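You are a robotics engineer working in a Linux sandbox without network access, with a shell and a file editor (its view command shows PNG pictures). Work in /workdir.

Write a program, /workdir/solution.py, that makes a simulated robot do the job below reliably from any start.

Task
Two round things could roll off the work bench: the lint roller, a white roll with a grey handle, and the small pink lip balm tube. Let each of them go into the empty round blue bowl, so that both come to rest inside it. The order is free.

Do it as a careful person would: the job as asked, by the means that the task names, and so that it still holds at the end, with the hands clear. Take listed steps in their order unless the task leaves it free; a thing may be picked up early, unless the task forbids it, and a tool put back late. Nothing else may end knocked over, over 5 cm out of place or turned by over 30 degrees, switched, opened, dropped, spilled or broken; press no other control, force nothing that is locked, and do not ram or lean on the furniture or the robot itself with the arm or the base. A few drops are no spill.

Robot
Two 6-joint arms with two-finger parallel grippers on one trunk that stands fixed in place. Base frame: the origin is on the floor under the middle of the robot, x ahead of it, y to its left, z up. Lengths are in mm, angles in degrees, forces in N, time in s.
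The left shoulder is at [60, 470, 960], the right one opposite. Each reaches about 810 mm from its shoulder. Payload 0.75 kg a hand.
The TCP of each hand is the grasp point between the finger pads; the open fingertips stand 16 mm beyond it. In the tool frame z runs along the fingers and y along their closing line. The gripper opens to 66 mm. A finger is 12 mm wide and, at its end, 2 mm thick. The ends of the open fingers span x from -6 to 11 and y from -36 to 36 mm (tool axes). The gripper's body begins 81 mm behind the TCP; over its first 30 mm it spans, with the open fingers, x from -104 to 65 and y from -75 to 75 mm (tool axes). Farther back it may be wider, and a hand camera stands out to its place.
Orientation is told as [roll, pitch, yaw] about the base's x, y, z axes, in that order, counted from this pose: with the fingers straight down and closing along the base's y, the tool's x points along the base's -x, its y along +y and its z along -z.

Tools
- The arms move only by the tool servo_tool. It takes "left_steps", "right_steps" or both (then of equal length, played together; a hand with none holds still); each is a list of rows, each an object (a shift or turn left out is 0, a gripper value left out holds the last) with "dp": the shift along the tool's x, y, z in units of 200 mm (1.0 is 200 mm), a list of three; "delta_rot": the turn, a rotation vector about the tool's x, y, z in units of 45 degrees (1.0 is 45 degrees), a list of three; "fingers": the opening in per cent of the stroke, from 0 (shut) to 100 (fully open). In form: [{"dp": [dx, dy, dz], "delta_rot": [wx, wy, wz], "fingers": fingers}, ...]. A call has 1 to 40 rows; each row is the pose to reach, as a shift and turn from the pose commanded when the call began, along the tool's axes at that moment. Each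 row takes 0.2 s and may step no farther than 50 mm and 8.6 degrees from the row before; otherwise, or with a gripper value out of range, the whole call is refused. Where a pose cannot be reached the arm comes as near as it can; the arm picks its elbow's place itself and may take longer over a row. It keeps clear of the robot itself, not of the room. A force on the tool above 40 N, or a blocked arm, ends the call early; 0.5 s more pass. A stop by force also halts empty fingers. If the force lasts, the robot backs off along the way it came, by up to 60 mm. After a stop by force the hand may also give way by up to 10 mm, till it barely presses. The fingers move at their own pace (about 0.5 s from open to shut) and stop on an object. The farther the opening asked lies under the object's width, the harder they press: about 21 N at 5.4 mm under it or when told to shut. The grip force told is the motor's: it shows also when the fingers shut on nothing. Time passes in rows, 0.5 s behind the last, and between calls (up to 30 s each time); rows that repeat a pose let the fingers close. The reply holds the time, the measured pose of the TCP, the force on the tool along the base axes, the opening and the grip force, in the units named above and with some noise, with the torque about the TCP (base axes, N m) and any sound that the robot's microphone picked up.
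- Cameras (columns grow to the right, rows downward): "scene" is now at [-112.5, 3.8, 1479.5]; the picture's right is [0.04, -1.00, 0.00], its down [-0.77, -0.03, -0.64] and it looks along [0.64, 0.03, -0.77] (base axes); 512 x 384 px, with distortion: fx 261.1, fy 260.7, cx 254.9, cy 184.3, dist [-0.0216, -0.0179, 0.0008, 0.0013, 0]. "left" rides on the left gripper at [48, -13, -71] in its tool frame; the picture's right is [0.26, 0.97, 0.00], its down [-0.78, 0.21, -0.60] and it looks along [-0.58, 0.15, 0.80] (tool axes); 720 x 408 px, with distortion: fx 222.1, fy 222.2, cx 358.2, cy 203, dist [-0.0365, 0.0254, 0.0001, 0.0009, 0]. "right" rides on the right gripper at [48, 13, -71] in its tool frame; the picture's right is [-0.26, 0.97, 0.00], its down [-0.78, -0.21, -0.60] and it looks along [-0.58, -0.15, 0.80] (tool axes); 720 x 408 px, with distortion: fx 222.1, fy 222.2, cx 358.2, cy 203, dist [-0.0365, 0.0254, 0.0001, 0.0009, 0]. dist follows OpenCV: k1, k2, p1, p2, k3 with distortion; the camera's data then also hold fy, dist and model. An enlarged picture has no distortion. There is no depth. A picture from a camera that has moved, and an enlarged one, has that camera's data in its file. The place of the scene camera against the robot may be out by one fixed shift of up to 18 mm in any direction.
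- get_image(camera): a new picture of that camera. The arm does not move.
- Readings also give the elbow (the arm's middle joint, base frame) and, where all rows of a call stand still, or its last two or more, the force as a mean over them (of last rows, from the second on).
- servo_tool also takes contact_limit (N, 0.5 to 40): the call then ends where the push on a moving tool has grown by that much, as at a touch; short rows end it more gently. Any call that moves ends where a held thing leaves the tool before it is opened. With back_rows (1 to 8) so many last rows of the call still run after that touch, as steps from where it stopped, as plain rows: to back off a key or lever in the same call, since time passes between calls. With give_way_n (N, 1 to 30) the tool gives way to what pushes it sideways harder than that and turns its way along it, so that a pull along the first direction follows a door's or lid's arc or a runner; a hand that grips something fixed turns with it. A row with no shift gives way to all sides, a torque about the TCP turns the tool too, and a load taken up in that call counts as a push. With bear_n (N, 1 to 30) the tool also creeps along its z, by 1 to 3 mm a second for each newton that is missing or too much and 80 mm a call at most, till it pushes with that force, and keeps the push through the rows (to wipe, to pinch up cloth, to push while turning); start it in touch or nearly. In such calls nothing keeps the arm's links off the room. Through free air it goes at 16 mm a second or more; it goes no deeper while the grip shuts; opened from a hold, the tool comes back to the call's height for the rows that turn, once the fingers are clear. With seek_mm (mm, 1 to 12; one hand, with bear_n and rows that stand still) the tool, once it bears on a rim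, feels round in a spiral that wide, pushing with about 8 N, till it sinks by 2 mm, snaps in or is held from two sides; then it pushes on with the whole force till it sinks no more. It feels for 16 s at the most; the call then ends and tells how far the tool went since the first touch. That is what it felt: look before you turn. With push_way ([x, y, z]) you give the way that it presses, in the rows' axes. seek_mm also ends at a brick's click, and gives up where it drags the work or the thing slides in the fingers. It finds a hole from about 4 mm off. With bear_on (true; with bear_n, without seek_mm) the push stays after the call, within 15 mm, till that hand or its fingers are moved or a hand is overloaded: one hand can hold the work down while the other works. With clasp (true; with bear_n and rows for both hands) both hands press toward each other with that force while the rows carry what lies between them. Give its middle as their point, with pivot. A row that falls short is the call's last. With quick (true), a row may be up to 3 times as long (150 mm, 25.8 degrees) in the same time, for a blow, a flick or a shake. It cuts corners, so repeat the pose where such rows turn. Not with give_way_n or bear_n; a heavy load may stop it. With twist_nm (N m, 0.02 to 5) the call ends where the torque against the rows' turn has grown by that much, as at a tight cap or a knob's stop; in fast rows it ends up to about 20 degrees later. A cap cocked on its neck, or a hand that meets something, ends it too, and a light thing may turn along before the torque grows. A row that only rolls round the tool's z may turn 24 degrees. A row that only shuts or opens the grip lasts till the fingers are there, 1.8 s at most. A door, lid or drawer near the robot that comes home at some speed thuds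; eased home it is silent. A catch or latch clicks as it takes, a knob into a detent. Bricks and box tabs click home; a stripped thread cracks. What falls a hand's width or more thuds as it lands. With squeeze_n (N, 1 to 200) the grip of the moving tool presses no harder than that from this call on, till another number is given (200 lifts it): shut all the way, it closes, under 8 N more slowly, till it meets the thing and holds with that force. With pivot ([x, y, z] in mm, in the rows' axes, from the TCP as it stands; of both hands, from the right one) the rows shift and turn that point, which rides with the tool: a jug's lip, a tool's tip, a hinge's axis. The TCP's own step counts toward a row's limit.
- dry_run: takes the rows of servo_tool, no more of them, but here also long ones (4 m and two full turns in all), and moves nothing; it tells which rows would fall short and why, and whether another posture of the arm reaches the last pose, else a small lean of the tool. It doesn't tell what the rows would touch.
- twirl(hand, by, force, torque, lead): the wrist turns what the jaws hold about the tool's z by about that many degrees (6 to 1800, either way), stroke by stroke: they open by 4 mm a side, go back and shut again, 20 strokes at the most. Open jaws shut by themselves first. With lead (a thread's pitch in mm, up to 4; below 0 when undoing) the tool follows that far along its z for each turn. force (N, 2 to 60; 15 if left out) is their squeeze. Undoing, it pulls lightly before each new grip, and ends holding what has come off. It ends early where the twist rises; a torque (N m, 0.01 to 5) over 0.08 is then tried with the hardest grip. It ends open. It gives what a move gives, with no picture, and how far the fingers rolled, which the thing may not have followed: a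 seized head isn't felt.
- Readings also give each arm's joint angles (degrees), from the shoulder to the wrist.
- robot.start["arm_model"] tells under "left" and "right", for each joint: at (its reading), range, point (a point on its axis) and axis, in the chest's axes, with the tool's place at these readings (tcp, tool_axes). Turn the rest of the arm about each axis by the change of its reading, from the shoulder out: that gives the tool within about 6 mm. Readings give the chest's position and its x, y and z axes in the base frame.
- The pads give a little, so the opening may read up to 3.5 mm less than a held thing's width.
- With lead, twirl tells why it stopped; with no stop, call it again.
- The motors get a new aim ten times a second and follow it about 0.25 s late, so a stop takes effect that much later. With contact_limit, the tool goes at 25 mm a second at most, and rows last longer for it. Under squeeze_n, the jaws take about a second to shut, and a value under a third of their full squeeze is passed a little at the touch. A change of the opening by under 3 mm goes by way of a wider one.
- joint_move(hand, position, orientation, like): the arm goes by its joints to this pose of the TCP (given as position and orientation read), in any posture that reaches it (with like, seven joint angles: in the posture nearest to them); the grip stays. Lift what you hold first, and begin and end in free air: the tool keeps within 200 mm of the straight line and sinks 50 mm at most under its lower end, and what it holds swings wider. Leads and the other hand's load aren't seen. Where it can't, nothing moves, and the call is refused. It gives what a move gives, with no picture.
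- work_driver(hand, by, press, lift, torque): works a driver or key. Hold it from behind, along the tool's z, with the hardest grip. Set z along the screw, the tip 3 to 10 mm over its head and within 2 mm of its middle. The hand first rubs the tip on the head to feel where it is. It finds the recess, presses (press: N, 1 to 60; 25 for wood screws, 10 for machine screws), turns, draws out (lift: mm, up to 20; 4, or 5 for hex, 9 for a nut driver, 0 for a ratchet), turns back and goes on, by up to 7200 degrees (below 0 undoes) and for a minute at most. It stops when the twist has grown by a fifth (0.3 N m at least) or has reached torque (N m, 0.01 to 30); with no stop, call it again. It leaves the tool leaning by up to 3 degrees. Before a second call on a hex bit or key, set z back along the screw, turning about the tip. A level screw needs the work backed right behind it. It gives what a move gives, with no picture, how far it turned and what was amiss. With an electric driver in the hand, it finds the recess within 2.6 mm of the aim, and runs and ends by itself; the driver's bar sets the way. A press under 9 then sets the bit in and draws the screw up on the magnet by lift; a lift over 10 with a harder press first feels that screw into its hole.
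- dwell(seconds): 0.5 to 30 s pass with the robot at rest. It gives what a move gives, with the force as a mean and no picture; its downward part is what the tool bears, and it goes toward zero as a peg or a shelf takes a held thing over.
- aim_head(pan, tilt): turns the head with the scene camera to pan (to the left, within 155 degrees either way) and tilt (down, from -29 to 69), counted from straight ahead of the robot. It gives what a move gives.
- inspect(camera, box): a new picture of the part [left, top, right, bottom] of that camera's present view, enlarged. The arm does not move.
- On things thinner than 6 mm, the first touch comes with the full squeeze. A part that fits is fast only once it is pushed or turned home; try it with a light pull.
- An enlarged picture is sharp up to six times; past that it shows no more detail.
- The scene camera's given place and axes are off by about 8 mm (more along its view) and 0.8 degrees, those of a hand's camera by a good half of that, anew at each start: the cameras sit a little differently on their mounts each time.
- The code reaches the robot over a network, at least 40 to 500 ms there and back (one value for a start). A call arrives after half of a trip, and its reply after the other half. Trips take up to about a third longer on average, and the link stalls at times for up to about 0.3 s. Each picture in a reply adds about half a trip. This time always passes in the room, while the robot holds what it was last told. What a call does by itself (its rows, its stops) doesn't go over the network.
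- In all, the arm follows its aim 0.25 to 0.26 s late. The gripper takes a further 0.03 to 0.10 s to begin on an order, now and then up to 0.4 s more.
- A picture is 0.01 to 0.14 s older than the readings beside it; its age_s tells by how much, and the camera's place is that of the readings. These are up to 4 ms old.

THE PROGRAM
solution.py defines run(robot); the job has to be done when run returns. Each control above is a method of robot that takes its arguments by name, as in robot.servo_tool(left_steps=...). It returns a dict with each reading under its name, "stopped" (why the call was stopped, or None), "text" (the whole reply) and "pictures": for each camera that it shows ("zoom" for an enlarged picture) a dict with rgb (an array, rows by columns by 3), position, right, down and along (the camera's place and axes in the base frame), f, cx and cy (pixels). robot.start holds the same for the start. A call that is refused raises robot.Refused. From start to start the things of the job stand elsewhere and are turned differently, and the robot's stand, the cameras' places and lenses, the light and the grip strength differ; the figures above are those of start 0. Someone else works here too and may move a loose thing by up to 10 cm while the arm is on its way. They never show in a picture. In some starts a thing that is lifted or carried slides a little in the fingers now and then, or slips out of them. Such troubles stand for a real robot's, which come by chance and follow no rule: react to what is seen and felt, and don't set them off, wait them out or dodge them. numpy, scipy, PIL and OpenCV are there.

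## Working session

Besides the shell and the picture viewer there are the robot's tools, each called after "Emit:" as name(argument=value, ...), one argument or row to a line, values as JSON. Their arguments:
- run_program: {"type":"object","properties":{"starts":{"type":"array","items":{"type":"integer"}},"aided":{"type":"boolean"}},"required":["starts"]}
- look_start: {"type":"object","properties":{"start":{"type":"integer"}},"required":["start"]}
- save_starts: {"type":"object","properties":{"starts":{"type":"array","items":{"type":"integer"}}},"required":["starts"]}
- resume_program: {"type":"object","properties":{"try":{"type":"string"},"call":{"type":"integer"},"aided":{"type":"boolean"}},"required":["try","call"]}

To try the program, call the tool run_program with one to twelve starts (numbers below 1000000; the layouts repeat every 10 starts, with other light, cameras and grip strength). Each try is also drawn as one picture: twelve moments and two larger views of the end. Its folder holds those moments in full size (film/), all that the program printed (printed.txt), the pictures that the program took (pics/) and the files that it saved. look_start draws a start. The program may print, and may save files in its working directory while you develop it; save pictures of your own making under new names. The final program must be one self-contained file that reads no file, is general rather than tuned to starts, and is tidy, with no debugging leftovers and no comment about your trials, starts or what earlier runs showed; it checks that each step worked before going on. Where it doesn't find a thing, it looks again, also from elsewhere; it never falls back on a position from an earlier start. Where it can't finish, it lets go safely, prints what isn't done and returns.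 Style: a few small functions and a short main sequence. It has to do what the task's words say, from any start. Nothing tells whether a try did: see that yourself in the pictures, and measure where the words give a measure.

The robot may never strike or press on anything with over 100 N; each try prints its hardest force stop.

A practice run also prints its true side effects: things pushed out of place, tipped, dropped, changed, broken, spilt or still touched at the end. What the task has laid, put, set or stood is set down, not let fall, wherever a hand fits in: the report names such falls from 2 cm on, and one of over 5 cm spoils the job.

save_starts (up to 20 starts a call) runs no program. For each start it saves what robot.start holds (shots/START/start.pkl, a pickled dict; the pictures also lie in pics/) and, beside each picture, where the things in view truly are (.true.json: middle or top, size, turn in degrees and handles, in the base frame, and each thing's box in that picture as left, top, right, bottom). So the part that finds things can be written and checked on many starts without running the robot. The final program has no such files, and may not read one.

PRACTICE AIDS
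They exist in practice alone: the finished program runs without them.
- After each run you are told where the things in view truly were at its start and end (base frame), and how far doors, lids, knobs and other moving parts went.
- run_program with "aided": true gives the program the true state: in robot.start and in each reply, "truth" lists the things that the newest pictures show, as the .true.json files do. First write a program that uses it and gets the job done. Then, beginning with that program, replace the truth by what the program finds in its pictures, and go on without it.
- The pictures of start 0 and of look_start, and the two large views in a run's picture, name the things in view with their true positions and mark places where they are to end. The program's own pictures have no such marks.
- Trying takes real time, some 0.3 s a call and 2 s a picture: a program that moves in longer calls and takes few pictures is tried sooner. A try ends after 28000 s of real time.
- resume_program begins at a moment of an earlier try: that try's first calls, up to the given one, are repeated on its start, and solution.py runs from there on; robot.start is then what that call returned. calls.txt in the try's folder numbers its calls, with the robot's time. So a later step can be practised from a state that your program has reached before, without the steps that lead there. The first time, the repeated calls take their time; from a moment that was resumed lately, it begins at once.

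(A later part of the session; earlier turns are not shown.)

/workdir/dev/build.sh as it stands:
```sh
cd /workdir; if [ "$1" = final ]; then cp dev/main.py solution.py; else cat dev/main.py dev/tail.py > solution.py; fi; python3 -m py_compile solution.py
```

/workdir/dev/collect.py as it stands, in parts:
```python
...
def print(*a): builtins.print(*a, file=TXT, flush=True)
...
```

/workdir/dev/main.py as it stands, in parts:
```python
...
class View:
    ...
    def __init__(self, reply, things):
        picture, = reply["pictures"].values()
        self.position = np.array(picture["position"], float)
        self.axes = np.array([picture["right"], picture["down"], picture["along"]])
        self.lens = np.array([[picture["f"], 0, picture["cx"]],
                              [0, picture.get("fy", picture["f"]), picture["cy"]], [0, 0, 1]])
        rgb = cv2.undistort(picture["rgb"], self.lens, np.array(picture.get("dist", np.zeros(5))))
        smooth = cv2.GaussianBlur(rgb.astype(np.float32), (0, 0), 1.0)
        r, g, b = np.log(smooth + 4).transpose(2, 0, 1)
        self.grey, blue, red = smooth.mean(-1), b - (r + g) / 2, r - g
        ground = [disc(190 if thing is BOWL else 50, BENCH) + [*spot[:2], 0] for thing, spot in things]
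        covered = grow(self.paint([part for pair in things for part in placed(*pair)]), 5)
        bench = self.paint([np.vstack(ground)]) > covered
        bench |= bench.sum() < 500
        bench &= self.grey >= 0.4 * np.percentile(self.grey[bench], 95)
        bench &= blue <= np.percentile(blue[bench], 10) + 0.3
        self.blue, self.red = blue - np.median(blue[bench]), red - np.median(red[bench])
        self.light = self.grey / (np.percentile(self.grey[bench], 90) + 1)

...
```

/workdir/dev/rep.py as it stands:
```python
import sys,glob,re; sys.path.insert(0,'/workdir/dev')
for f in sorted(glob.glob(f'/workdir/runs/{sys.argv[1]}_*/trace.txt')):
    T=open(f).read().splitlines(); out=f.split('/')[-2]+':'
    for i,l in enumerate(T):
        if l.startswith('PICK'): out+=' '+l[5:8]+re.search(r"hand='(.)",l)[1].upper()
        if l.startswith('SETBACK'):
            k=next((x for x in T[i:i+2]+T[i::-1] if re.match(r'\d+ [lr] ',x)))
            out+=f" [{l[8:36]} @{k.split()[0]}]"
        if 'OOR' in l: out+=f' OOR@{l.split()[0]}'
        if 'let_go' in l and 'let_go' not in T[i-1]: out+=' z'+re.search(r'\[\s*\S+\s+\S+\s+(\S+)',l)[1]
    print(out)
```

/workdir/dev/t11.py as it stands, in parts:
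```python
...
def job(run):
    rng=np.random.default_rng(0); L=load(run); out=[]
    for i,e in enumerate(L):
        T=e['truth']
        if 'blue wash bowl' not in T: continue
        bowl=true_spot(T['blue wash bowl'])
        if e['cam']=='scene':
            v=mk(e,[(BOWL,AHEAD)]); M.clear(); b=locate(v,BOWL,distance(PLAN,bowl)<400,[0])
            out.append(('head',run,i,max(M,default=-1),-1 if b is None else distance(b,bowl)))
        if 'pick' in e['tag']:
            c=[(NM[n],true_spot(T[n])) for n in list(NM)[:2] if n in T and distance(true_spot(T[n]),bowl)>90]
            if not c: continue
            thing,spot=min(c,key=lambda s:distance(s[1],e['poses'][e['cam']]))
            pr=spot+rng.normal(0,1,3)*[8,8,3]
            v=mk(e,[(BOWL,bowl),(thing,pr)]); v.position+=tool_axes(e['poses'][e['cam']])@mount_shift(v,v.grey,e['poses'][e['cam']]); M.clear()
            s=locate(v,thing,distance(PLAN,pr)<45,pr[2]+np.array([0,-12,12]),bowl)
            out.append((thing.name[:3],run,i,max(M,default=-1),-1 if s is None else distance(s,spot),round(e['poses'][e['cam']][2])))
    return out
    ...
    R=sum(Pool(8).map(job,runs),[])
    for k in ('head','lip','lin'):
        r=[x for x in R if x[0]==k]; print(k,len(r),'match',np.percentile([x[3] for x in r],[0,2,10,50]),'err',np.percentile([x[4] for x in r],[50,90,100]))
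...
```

View /workdir/pics/a.png

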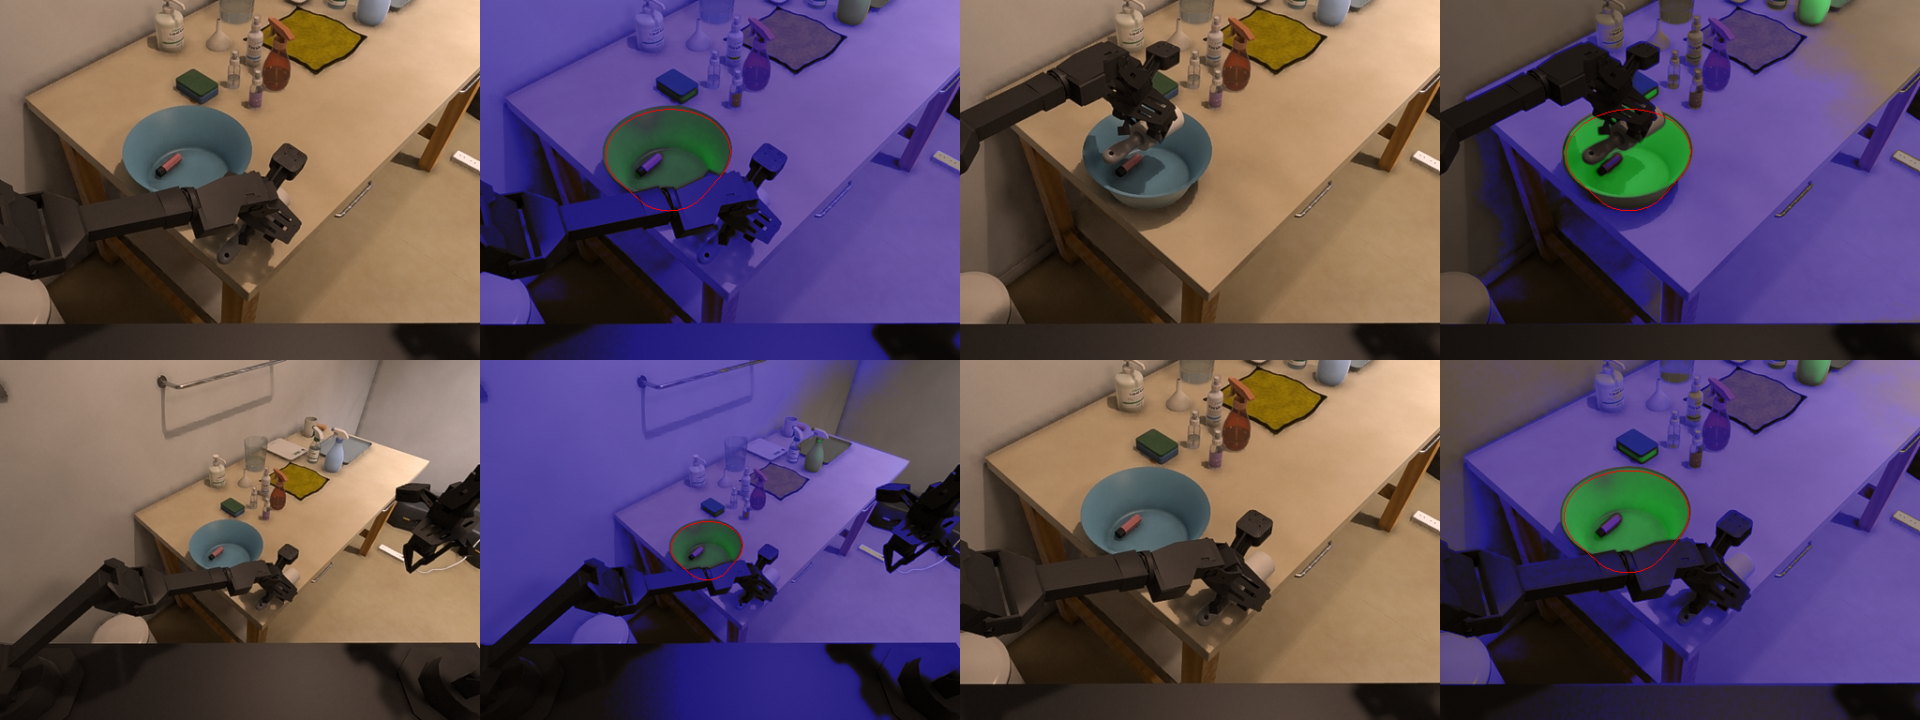

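```bash
cd /workdir && sed -i 's/bench &= self.grey >= 0.4 \* np.percentile(self.grey\[bench\], 95)/bench \&= self.grey >= 0.62 * np.percentile(self.grey[bench], 95)/' dev/main.py && grep -n "0.62" dev/main.py && sed -i 's/Pool(8)/Pool(2)/' dev/t11.py && OMP_NUM_THREADS=1 timeout 570 python3 dev/t11.py 009 010; sh dev/build.sh
```

```text
155:        bench &= self.grey >= 0.62 * np.percentile(self.grey[bench], 95)
head 387 match [0.8  0.83 0.85 0.86] err [13.38 31.38 33.56]
    009_start4 29 0.8 14 ()
    009_start8 28 0.82 12 ()
    010_start2 42 0.82 12 ()
    009_start8 29 0.83 9 ()
    009_start4 30 0.83 15 ()
    010_start2 39 0.83 11 ()
    010_start1 30 0.83 6 ()
    009_start2 83 0.83 12 ()
lip 79 match [0.77 0.78 0.8  0.85] err [10.86 12.65 15.37]
    009_start0 6 0.77 13 (780,)
    009_start2 62 0.78 10 (776,)
    009_start2 34 0.78 9 (776,)
    009_start2 6 0.79 9 (776,)
    009_start2 41 0.79 10 (776,)
    009_start2 20 0.79 9 (776,)
    010_start3 5 0.79 9 (800,)
    009_start4 6 0.8 15 (780,)
lin 179 match [0.24 0.46 0.61 0.81] err [ 7.62 17.13 51.23]
    009_start1 24 0.24 -1 (785,)
    009_start2 80 0.41 -1 (788,)
    009_start3 19 0.45 -1 (790,)
    009_start8 19 0.46 -1 (788,)
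    009_start8 26 0.47 -1 (788,)
    009_start1 60 0.49 -1 (780,)
    009_start0 54 0.5 -1 (788,)
    009_start4 27 0.5 -1 (789,)
```

```bash
cd /workdir && python3 - <<'E'
s=open('dev/t11.py').read()
s=s.replace("if 'pick' in e['tag']:","if 'pick' in e['tag'] and e['poses'][e['cam']][2]>795:").replace("if e['cam']=='scene':","if 0:").replace("('head','lip','lin')","('lin',)")
s+="        for x in sorted(r,key=lambda x:-x[4])[:8]: print('   E',x[1],x[2],round(x[3],2),round(x[4]),x[5:])\n"
open('dev/t12.py','w').write(s)
E
OMP_NUM_THREADS=1 timeout 570 python3 dev/t12.py 009 010
```

```text
lin 156 match [0.57 0.67 0.74 0.84] err [ 7.65 16.74 26.36]
    009_start1 59 0.57 5 (805,)
    010_start2 23 0.63 9 (835,)
    009_start1 31 0.64 5 (809,)
    009_start0 40 0.67 8 (815,)
    009_start0 33 0.67 9 (815,)
    009_start0 53 0.67 8 (817,)
    009_start0 73 0.67 7 (816,)
    009_start0 47 0.67 8 (817,)
   E 010_start6 24 0.83 26 (818,)
   E 009_start3 58 0.75 25 (816,)
   E 009_start3 26 0.76 23 (817,)
   E 010_start6 30 0.86 21 (850,)
   E 010_start6 31 0.71 21 (814,)
   E 010_start6 23 0.86 21 (852,)
   E 009_start3 64 0.74 20 (815,)
   E 009_start3 39 0.75 20 (814,)
```

Emit:
run_program(
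  starts=[3,4,5,6,7,9],
  aided=true,
)

```text
start 3: the program ran to its end; ended at 233 s after 168 calls; force stops 0; side effects: none; picture: runs/011_start3/film.png
truly, at the start (base frame, mm): lint roller middle [457.0, -120.0, 786.0], turned -47.0 degrees; blue wash bowl middle [619.0, 113.0, 806.0], turned -135.0 degrees; pink lip balm tube middle [380.0, 16.0, 770.0], turned -135.0 degrees
truly, at the end (base frame, mm): lint roller middle [610.0, 106.0, 801.0], turned -36.0 degrees; blue wash bowl middle [615.0, 104.0, 806.0], turned -134.0 degrees; pink lip balm tube middle [634.0, 145.0, 774.0], turned -122.0 degrees
truly, parts that move: lavender mist bottle button slides from 0 (shut) to 4 (open) mm: -0 at the start, -0 to -0 on the way, -0 at the end; small clear mist bottle button on the bench slides from 0 (shut) to 4 (open) mm: -0 at the start, -0 to -0 on the way, -0 at the end; left bench drawer slides from 0 (shut) to 310 (open) mm: 0 at the start, 0 to 0 on the way, 0 at the end; amber spray bottle trigger on the bench turns from 0 (shut) to 20 (open) degrees: -0 at the start, -0 to -0 on the way, -0 at the end; white mist bottle button on the bench slides from 0 (shut) to 4 (open) mm: -0 at the start, -0 to -0 on the way, -0 at the end
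lint roller: it is no longer where it was
The lip balm tube lies in the bowl.
The lint roller lies in the bowl.

start 4: the program ran to its end; ended at 276 s after 172 calls; force stops 0; side effects: none; picture: runs/011_start4/film.png
truly, at the start (base frame, mm): lint roller middle [447.0, -175.0, 786.0], turned 131.0 degrees; blue wash bowl middle [581.0, 105.0, 806.0], turned -124.0 degrees; pink lip balm tube middle [344.0, -19.0, 770.0], turned -135.0 degrees
truly, at the end (base frame, mm): lint roller middle [554.0, 112.0, 803.0], turned -35.0 degrees; blue wash bowl middle [563.0, 113.0, 806.0], turned -122.0 degrees; pink lip balm tube middle [587.0, 148.0, 774.0], turned -127.0 degrees
truly, parts that move: lavender mist bottle button slides from 0 (shut) to 4 (open) mm: -0 at the start, -0 to -0 on the way, -0 at the end; small clear mist bottle button on the bench slides from 0 (shut) to 4 (open) mm: -0 at the start, -0 to -0 on the way, -0 at the end; left bench drawer slides from 0 (shut) to 310 (open) mm: 0 at the start, 0 to 0 on the way, 0 at the end; amber spray bottle trigger on the bench turns from 0 (shut) to 20 (open) degrees: -0 at the start, -0 to -0 on the way, -0 at the end; soap pump slides from 0 (shut) to 13 (open) mm: -0 at the start, -0 to -0 on the way, -0 at the end
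lint roller: it is no longer where it was
The lip balm tube lies in the bowl.
The lint roller lies in the bowl.

start 5: the program ran to its end; ended at 256 s after 160 calls; force stops 0; side effects: none; picture: runs/011_start5/film.png
truly, at the start (base frame, mm): lint roller middle [489.0, -112.0, 786.0], turned -63.0 degrees; blue wash bowl middle [591.0, 102.0, 806.0], turned 118.0 degrees; pink lip balm tube middle [380.0, 16.0, 770.0], turned -135.0 degrees
truly, at the end (base frame, mm): lint roller middle [564.0, 112.0, 800.0], turned -36.0 degrees; blue wash bowl middle [571.0, 109.0, 806.0], turned 120.0 degrees; pink lip balm tube middle [592.0, 158.0, 774.0], turned -124.0 degrees
truly, parts that move: lavender mist bottle button slides from 0 (shut) to 4 (open) mm: -0 at the start, -0 to -0 on the way, -0 at the end; small clear mist bottle button on the bench slides from 0 (shut) to 4 (open) mm: -0 at the start, -0 to -0 on the way, -0 at the end; left bench drawer slides from 0 (shut) to 310 (open) mm: 0 at the start, 0 to 0 on the way, 0 at the end; amber spray bottle trigger on the bench turns from 0 (shut) to 20 (open) degrees: -0 at the start, -0 to -0 on the way, -0 at the end
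lint roller: it is no longer where it was
lint roller: it slipped out of the fingers
The lip balm tube lies in the bowl.
The lint roller lies in the bowl.

start 6: the program ran to its end; ended at 204 s after 125 calls; force stops 0; side effects: none; picture: runs/011_start6/film.png
truly, at the start (base frame, mm): lint roller middle [521.0, -90.0, 786.0], turned 122.0 degrees; blue wash bowl middle [636.0, 113.0, 806.0], turned -135.0 degrees; pink lip balm tube middle [415.0, 51.0, 770.0], turned -135.0 degrees
truly, at the end (base frame, mm): lint roller middle [626.0, 102.0, 800.0], turned 152.0 degrees; blue wash bowl middle [623.0, 110.0, 806.0], turned -135.0 degrees; pink lip balm tube middle [638.0, 153.0, 774.0], turned -118.0 degrees
truly, parts that move: lavender mist bottle button slides from 0 (shut) to 4 (open) mm: -0 at the start, -0 to -0 on the way, -0 at the end; small clear mist bottle button on the bench slides from 0 (shut) to 4 (open) mm: -0 at the start, -0 to -0 on the way, -0 at the end; left bench drawer slides from 0 (shut) to 310 (open) mm: 0 at the start, 0 to 0 on the way, 0 at the end; amber spray bottle trigger on the bench turns from 0 (shut) to 20 (open) degrees: -0 at the start, -0 to -0 on the way, -0 at the end
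lint roller: it is no longer where it was
The lip balm tube lies in the bowl.
The lint roller lies in the bowl.

start 7: the program ran to its end; ended at 241 s after 160 calls; force stops 0; side effects: none; picture: runs/011_start7/film.png
truly, at the start (base frame, mm): lint roller middle [503.0, -93.0, 786.0], turned -35.0 degrees; blue wash bowl middle [641.0, 141.0, 806.0], turned -147.0 degrees; pink lip balm tube middle [415.0, 51.0, 770.0], turned -135.0 degrees
truly, at the end (base frame, mm): lint roller middle [618.0, 145.0, 801.0], turned -29.0 degrees; blue wash bowl middle [624.0, 143.0, 806.0], turned -147.0 degrees; pink lip balm tube middle [651.0, 183.0, 774.0], turned -120.0 degrees
truly, parts that move: lavender mist bottle button slides from 0 (shut) to 4 (open) mm: -0 at the start, -0 to -0 on the way, -0 at the end; small clear mist bottle button on the bench slides from 0 (shut) to 4 (open) mm: -0 at the start, -0 to -0 on the way, -0 at the end; left bench drawer slides from 0 (shut) to 310 (open) mm: 0 at the start, 0 to 0 on the way, 0 at the end; amber spray bottle trigger on the bench turns from 0 (shut) to 20 (open) degrees: -0 at the start, -0 to -0 on the way, -0 at the end
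The lip balm tube lies in the bowl.
The lint roller lies in the bowl.

start 9: the program ran to its end; ended at 311 s after 172 calls; force stops 0; side effects: none; picture: runs/011_start9/film.png
truly, at the start (base frame, mm): lint roller middle [591.0, -137.0, 786.0], turned 129.0 degrees; blue wash bowl middle [636.0, 113.0, 806.0], turned -135.0 degrees; pink lip balm tube middle [415.0, 51.0, 770.0], turned -135.0 degrees
truly, at the end (base frame, mm): lint roller middle [638.0, 106.0, 803.0], turned 150.0 degrees; blue wash bowl middle [635.0, 107.0, 806.0], turned -133.0 degrees; pink lip balm tube middle [652.0, 151.0, 774.0], turned -118.0 degrees
truly, parts that move: lavender mist bottle button slides from 0 (shut) to 4 (open) mm: -0 at the start, -0 to -0 on the way, -0 at the end; small clear mist bottle button on the bench slides from 0 (shut) to 4 (open) mm: -0 at the start, -0 to -0 on the way, -0 at the end; left bench drawer slides from 0 (shut) to 310 (open) mm: 0 at the start, 0 to 0 on the way, 0 at the end; amber spray bottle trigger on the bench turns from 0 (shut) to 20 (open) degrees: -0 at the start, -0 to -0 on the way, -0 at the end
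lint roller: it is no longer where it was
The lip balm tube lies in the bowl.
The lint roller lies in the bowl.
```

```bash
cd /workdir && python3 dev/rep.py 011; for s in 3 4 5 6 9; do echo == $s; grep -B4 -A3 "SETBACK" runs/011_start$s/trace.txt | grep "PIC\|SETB\|locate" | cut -c1-190; done; echo; grep -B12 -A3 "SETBACK it slipped" runs/011_start5/trace.txt | cut -c1-200
```

```text
011_start3: lipL z784.7 linR z784.6 linL [it is no longer where it was @113] linL z809.8
011_start4: lipL z781.9 linR [it is no longer where it was @75] linR z788.5 linL z803.3
011_start5: lipL z787.4 linR [it is no longer where it was @72] linR [it slipped out of the finger @102] linL z803.3
011_start6: lipL z787.3 linR [it is no longer where it was @71] linL z809.
011_start7: lipL z784.8 linR z788.9 linL z802.1
011_start9: lipL z785.9 linR [it is no longer where it was @73] linR z790.9 linL z805.8
== 3
112 PIC 23 left _pk2/pick/view {'lint': (473, 21, 786, -55.0, 90), 'blue': (612, 112, 806, -134.0, 0), 'pink': (631, 152, 774, -122.0, 90)}
   > locate ('lint roller', None, []) 0.1s
SETBACK it is no longer where it was
== 4
74 PIC 16 right _pk2/pick/view {'lint': (513, -213, 786, 132.0, 0), 'blue': (571, 107, 806, -122.0, 0), 'pink': (595, 142, 774, -127.0, 90)}
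   > locate ('lint roller', None, [0.83]) 0.1s
SETBACK it is no longer where it was
== 5
71 PIC 16 right _pk2/pick/view {'lint': (503, -161, 786, -63.0, 0), 'blue': (582, 103, 806, 119.0, 0), 'pink': (604, 151, 774, -125.0, 90)}
   > locate ('lint roller', None, [0.85]) 0.1s
SETBACK it is no longer where it was
100 PIC 23 scene track_bowl/head_views {'lint': (497, -166, 807, -62.0, 3), 'blue': (582, 103, 806, 119.0, 0), 'pink': (604, 151, 774, -125.0, 90)}
   > locate ('blue bowl', array([579.1, 105.1,  -3.6]), [0.86, 0.86, 0.86]) 0.1s
SETBACK it slipped out of the fingers
== 6
70 PIC 16 right _pk2/pick/view {'lint': (480, -42, 786, 121.0, 0), 'blue': (628, 110, 806, -134.0, 0), 'pink': (641, 152, 774, -117.0, 90)}
   > locate ('lint roller', None, [0.89]) 0.1s
SETBACK it is no longer where it was
== 9
72 PIC 16 right _pk2/pick/view {'lint': (583, -188, 786, 128.0, 0), 'blue': (631, 111, 806, -134.0, 0), 'pink': (649, 154, 774, -119.0, 90)}
   > locate ('lint roller', None, [0.9]) 0.1s
SETBACK it is no longer where it was

91 r 148.6 _pk2/pick/come_down/nudge [ 511.6 -172.9  814.8  -65.4    0.1   10. ] lag [ 0.2  2.6  6.9 -0.   0.7 -0.3] F [4.3, 3.8, 5.2] gap 66.0   
92 r 149.9 _pk2/pick/feel_down/nudge [ 511.6 -173.1  811.2  -65.3    0.    10. ] lag [ 0.   3.   7.3  0.1  0.6 -0.3] F [-1.6, 0.3, 5.1] gap 66.0   
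93 r 151.2 _pk2/pick/feel_down/nudge [ 512.3 -173.6  807.8  -65.3    0.1   10. ] lag [ 0.3  3.5  7.9  0.3  0.6 -0.3] F [2.8, 3.9, 4.9] gap 66.0   
94 r 152.5 _pk2/pick/feel_down/nudge [ 512.3 -175.3  803.5  -65.6   -0.2   10.2] lag [ 0.5  2.9  7.6  0.1  0.4 -0.1] F [-2.9, -0.6, 4.6] gap 66.0   
95 r 153.8 _pk2/pick/feel_down/nudge [ 512.4 -176.2  796.8  -65.6    0.2    9.9] lag [ 0.6  2.1  4.9  0.1  0.5 -0.2] F [6.2, 4.8, 3.7] gap 66.0   
96 r 155.1 _pk2/pick/feel_down/nudge [ 511.9 -177.1  793.4  -65.9   -0.1   10. ] lag [-0.1  1.5  5.5 -0.2  0.4 -0.2] F [-7.7, -4.6, 3.2] gap 66.0   
97 r 156.4 _pk2/pick/feel_down/nudge [ 511.1 -177.9  788.6  -65.9   -0.5   10. ] lag [-1.8  0.6  4.7 -0.4 -0.1 -0.2] F [-17.3, -12.4, 3.5] gap 66.0   
98 r 157.9 _pk2/pick/close_on/fingers [ 512.  -177.7  788.4  -65.7   -0.4   10. ] lag [-0.9  0.8  4.5 -0.2  0.  -0.2] F [-12.8, -8.8, 3.7] gap 50.5   
99 r 159.8 _pk2/pick/lift [ 506.9 -182.   810.3  -65.7   -2.9   10.7] lag [ -6.2  -3.6 -23.1  -0.2  -2.5   0.5] F [-0.6, 0.5, -10.7] gap 50.5   
100 PIC 23 scene track_bowl/head_views {'lint': (497, -166, 807, -62.0, 3), 'blue': (582, 103, 806, 119.0, 0), 'pink': (604, 151, 774, -125.0, 90)}
   > locate ('blue bowl', array([579.1, 105.1,  -3.6]), [0.86, 0.86, 0.86]) 0.1s
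101 r 161.6 set_down/carry [ 507.4 -182.2  811.4  -65.6   -2.8   10.7] lag [ -5.7  -3.8 -22.   -0.1  -2.3   0.5] F [0.3, 0.8, -9.4] gap 50.5   
SETBACK it slipped out of the fingers
102 r 165.4 set_down/carry [455.1 -44.8 834.9 -34.2   7.4  10.2] lag [ 5.8 -9.7  1.5 -1.9 -0.6  0.2] F [8.6, 8.9, -0.2] gap 0.0 stopped in row 16 (right hand): the held thing left the tool; the comman
103 r 167.5 survey/clear_away/park/travel/lift [449.6 -54.5 882.5 -34.6   5.2  10.2] lag [ -2.3  -4.9 -17.   -0.4  -2.2   0.1] F [0.0, -0.2, -8.6] gap 0.0   
104 r 169.2 survey/clear_away/park/travel [445.8 -59.4 947.8 -34.6   5.3  10.2] lag [ -1.2  -4.  -15.2  -0.5  -2.1   0.1] F [-1.2, -1.0, -9.2] gap 0.0   
```

View /workdir/runs/011_start5/film.png

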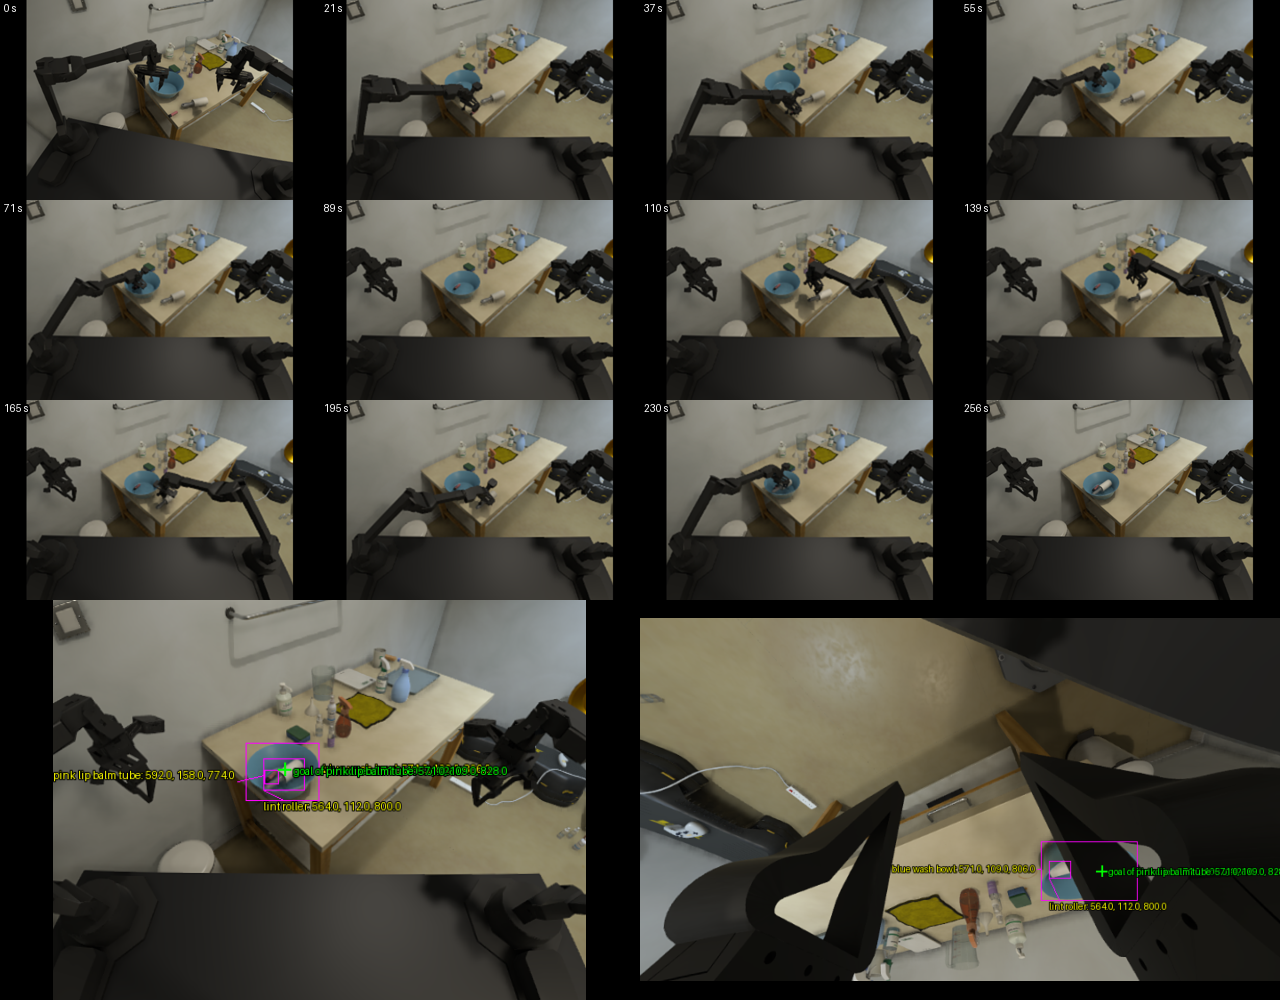

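```bash
cd /workdir && grep -n "" runs/011_start4/trace.txt | awk '/lay_in_bowl/{p=1} p{print} /survey\/track/{p=0}' | grep -v "> locate" | cut -c1-185 | sed 's/lay_in_bowl\///; s/\/nudge//'
```

```text
40:29 PIC 6 scene track_bowl/head_views {'lint': (447, -175, 786, 131.0, 0), 'blue': (581, 105, 806, -124.0, 0), 'pink': (346, -15, 795, -137.0, 89)}
42:30 l 44.1 carry [350.4 -10.3 901.8 -41.8   0.9  17.5] lag [ -0.3   3.1 -21.2   0.1   1.   -2.1] F [-0.2, 0.9, -10.0] gap 18.1   
43:31 l 48.9 carry [593.8 139.2 923.1 -34.9  17.3  20. ] lag [-3.4 -2.5  0.1 -0.  -0.7  0. ] F [-25.8, 18.5, -4.6] gap 18.1   
44:32 l 50.6 come_down [600.1 138.7 888.6 -35.   18.1  20.5] lag [-0.8 -5.4  5.7 -0.2 -0.7  0.5] F [5.1, -4.8, 5.7] gap 18.1   
45:33 l 51.9 come_down [596.2 143.1 875.  -35.   18.2  19.3] lag [-2.  -3.9 -2.3 -0.2 -0.5 -0.2] F [11.8, -8.9, 3.2] gap 18.1   
46:34 PIC 7 scene track_bowl/head_views {'lint': (447, -175, 786, 131.0, 0), 'blue': (581, 105, 806, -124.0, 0), 'pink': (599, 137, 869, -124.0, 90)}
48:35 l 54.0 come_down [598.9 142.1 828.1 -34.8  17.8  20.5] lag [-0.5 -3.5  5.8 -0.1 -0.7  0.3] F [6.5, -5.7, 5.5] gap 18.1   
49:36 l 55.4 come_down [598.4 143.  818.9 -35.   17.9  20. ] lag [ 0.5 -2.1  4.7 -0.2 -0.8  0.3] F [2.1, -1.8, 5.4] gap 18.1   
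50:37 PIC 8 scene track_bowl/head_views {'lint': (447, -175, 786, 131.0, 0), 'blue': (581, 105, 806, -124.0, 0), 'pink': (601, 136, 812, -120.0, 91)}
52:38 l 57.2 feel_down [597.6 143.5 814.  -35.   18.   19.7] lag [-0.2 -1.4  3.8 -0.2 -0.7  0. ] F [-6.2, 3.5, 5.4] gap 18.1   
53:39 l 58.5 feel_down [597.  144.2 807.3 -35.1  18.   19.3] lag [-1.4  0.1  1.1 -0.4 -0.7 -0.7] F [-15.2, 11.3, 3.8] gap 18.1   
54:40 l 59.8 feel_down [599.6 141.3 805.  -34.6  18.1  20.6] lag [ 0.1 -1.1  2.8  0.  -0.6 -0.2] F [0.4, 1.6, 4.2] gap 18.1   
55:41 l 61.1 feel_down [598.9 140.9 802.8 -34.8  17.9  20.5] lag [ 1.  -2.7  4.6  0.1 -0.7  0.4] F [2.9, -2.8, 4.7] gap 18.1   
56:42 l 62.5 feel_down [597.4 142.3 800.2 -34.9  18.   20.2] lag [ 0.5 -2.7  6.   0.2 -0.6  0.6] F [6.6, -4.9, 5.4] gap 18.1   
57:43 l 63.8 feel_down [595.7 143.8 791.3 -35.2  18.1  19.4] lag [-1.7 -1.2  1.1 -0.1 -0.5 -0. ] F [-17.2, 14.7, 3.2] gap 18.1   
58:44 l 65.1 feel_down [596.5 143.  787.8 -35.   18.1  19.6] lag [-2.9 -0.2  1.6 -0.1 -0.4 -0.4] F [-15.9, 11.9, 3.8] gap 18.1   
59:45 l 66.4 feel_down [598.  141.6 783.8 -34.9  18.   19.7] lag [-2.5 -0.5  1.6 -0.1 -0.4 -0.7] F [-19.8, 16.5, 4.4] gap 18.1   
60:46 l 67.8 feel_down [600.6 139.8 784.5 -34.4  17.9  21. ] lag [ 0.6 -2.5  6.3  0.4 -0.5  0.2] F [7.7, -5.4, 3.5] gap 18.1   
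61:47 l 69.0 feel_down [598.8 140.4 781.  -35.   18.   20.3] lag [ 1.8 -3.8  6.8  0.3 -0.5  0.6] F [0.4, -1.4, 4.7] gap 18.1   
62:48 l 70.4 feel_down [599.3 140.4 780.5 -35.4  18.2  20.7] lag [ 3.7 -5.1 10.3 -0.1 -0.3  1.2] F [15.2, -13.2, 9.0] gap 18.1   
63:49 l 71.7 feel_down [598.4 141.  780.6 -34.8  18.1  20.5] lag [ 4.6 -5.8 14.4 -0.1 -0.2  1.7] F [-15.6, 11.7, 8.7] gap 18.1   
64:50 l 73.0 feel_down [593.1 145.  781.1 -35.2  17.8  18.3] lag [ -0.7  -1.8 -10.5  -0.5  -0.5  -0.5] F [6.9, -7.1, -3.2] gap 18.1   
65:51 l 74.5 let_go/fingers [593.1 146.9 781.9 -35.   17.7  18.1] lag [-0.7  0.1 -9.7 -0.3 -0.5 -0.7] F [17.2, -13.7, -1.4] gap 24.0   
66:52 l 75.8 let_go/fingers [593.8 147.8 782.7 -35.   17.9  18.1] lag [ 0.   1.  -8.9 -0.2 -0.3 -0.7] F [12.2, -7.5, -0.9] gap 26.7   
67:53 l 77.7 survey/clear_away/park/travel/lift [580.3 139.6 818.6 -35.4  17.9  16.2] lag [ -5.5   4.4 -26.8  -0.6  -0.4  -2.6] F [-1.2, 1.2, -8.1] gap 27.0   
68:54 l 79.6 survey/clear_away/park/travel [570.2 147.7 937.5 -35.5  17.9  16.3] lag [ -2.3   2.1 -25.5  -0.7  -0.4  -2.5] F [-3.3, 3.5, -8.6] gap 27.0   
69:55 l 81.1 survey/clear_away/park/travel/fingers [570.  147.7 939.9 -35.5  17.8  16.3] lag [ -2.5   2.1 -23.1  -0.7  -0.5  -2.5] F [-4.5, 3.8, -8.7] gap 66.0   
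70:56 l 85.2 survey/clear_away/park/travel [ 261.9  378.3 1060.2  -30.1   -0.4    0.5] lag [ 1.9 -1.7  0.2 -0.1 -0.4  0.5] F [10.2, -5.5, 5.5] gap 66.0   
71:57 PIC 9 scene survey/track_bowl/head_views {'lint': (447, -175, 786, 131.0, 0), 'blue': (571, 107, 806, -122.0, 0), 'pink': (595, 142, 774, -127.0, 90)}
202:144 PIC 30 scene track_bowl/head_views {'lint': (401, -58, 804, -39.0, 2), 'blue': (571, 107, 806, -122.0, 0), 'pink': (595, 142, 774, -127.0, 90)}
204:145 l 233.8 carry [418.5 -57.6 912.2 -37.1   1.1  26.2] lag [ -0.9   2.3 -26.3   0.2   1.1  -2.2] F [7.2, -12.6, -5.2] gap 50.5   
205:146 l 237.5 carry [559.  108.5 925.1 -35.   -0.5  18.7] lag [ -2.1  -3.  -13.4   0.1  -0.5  -1.3] F [-8.4, 4.0, -5.3] gap 50.5   
206:147 l 239.0 come_down [569.9 104.6 915.1 -34.9  -0.2  21. ] lag [-2.  -3.6  3.2  0.2 -0.7 -0.3] F [-2.5, 2.3, 3.8] gap 50.5   
207:148 l 240.6 come_down [569.9 104.7 900.  -35.3  -0.1  20.6] lag [-2.  -4.1  4.7 -0.1 -0.8  0.3] F [6.1, -5.0, 4.9] gap 50.5   
208:149 PIC 31 scene track_bowl/head_views {'lint': (557, 108, 899, -35.0, 7), 'blue': (571, 107, 806, -122.0, 0), 'pink': (595, 142, 774, -127.0, 90)}
210:150 l 242.9 come_down [572.2 104.5 833.6 -35.4   0.1  20.1] lag [ 0.4 -4.8  2.8 -0.4 -0.7  0.4] F [6.3, -5.9, 3.7] gap 50.5   
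211:151 PIC 32 scene track_bowl/head_views {'lint': (558, 108, 832, -36.0, 8), 'blue': (571, 107, 806, -122.0, 0), 'pink': (595, 142, 774, -127.0, 90)}
213:152 l 244.7 feel_down [571.6 105.3 829.4 -35.4   0.1  20.1] lag [-0.  -4.1  2.6 -0.4 -0.7  0.4] F [6.5, -5.3, 4.4] gap 50.5   
214:153 l 246.0 feel_down [570.1 106.  821.9 -35.1   0.   19.4] lag [-1.7 -2.7 -0.9 -0.2 -0.7 -0.3] F [-17.7, 11.9, 1.3] gap 50.5   
215:154 l 247.3 feel_down [573.4 105.3 819.8 -35.1   0.3  20.5] lag [ 0.4 -2.2  1.  -0.1 -0.5  0.2] F [7.7, -4.9, 2.9] gap 50.5   
216:155 l 248.6 feel_down [572.3 105.9 817.4 -35.1   0.4  20.2] lag [ 1.4 -1.1  2.6  0.1 -0.2  0.3] F [7.8, -4.8, 4.7] gap 50.5   
217:156 l 249.9 feel_down [568.5 105.7 811.2 -35.2  -0.1  19.6] lag [-1.2 -0.2  0.4  0.1 -0.3 -0.1] F [-17.0, 12.5, 1.1] gap 50.5   
218:157 l 251.2 feel_down [569.9 104.3 810.  -35.2  -0.1  20.2] lag [-2.  -0.8  3.2  0.  -0.5  0. ] F [-2.0, 1.7, 4.3] gap 50.5   
219:158 l 252.5 feel_down [569.3 104.8 804.4 -35.3   0.   19.8] lag [-3.4 -1.   1.6 -0.1 -0.5 -0.2] F [-23.2, 17.1, 2.3] gap 50.5   
220:159 l 253.8 feel_down [570.9 103.9 803.9 -35.3   0.   20. ] lag [-2.9 -2.1  5.1 -0.3 -0.5 -0.2] F [-22.8, 15.2, 6.1] gap 50.5   
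221:160 l 255.2 feel_down [574.1 102.8 803.6 -35.    0.1  21. ] lag [ 0.8 -4.4  8.8 -0.2 -0.4  0.7] F [13.2, -9.1, 9.0] gap 50.5   
222:161 l 256.5 feel_down [574.3 103.1 803.5 -34.9   0.2  21.2] lag [ 4.7 -6.3 12.7 -0.  -0.3  1.9] F [12.8, -8.8, 6.9] gap 50.5   
223:162 l 257.8 feel_down [568.2 108.  803.9 -34.8   0.3  18.9] lag [ -1.4  -1.4 -10.6   0.1  -0.2  -0.4] F [19.4, -12.8, -3.7] gap 50.5   
224:163 l 259.3 let_go/fingers [565.  109.9 803.3 -34.8   0.1  17.8] lag [ -4.6   0.5 -11.2   0.1  -0.4  -1.5] F [-7.4, 5.9, -3.3] gap 56.5   
225:164 l 260.8 let_go/fingers [565.1 109.8 803.7 -34.8   0.1  17.8] lag [ -4.5   0.4 -10.8   0.1  -0.4  -1.5] F [6.8, -4.5, -1.7] gap 65.5   
226:165 l 262.8 survey/clear_away/park/travel/lift [564.4 110.9 844.7 -34.6   0.2  16.7] lag [ -5.    1.8 -24.    0.3  -0.3  -2.6] F [-2.8, 2.0, -7.3] gap 65.5   
227:166 l 264.7 survey/clear_away/park/travel [555.6 118.2 942.2 -34.6   0.1  17.5] lag [  1.2  -1.6 -20.8   0.3  -0.4  -1.8] F [21.3, -14.3, 0.3] gap 65.5   
228:167 l 268.4 survey/clear_away/park/travel [ 264.5  380.8 1057.4  -30.1   -0.5    0.7] lag [ 4.5  0.8 -2.6 -0.1 -0.5  0.7] F [9.3, -5.9, 5.4] gap 65.5   
229:168 PIC 33 scene survey/track_bowl/head_views {'lint': (554, 112, 803, -35.0, 9), 'blue': (563, 113, 806, -122.0, 0), 'pink': (587, 148, 774, -127.0, 90)}
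```

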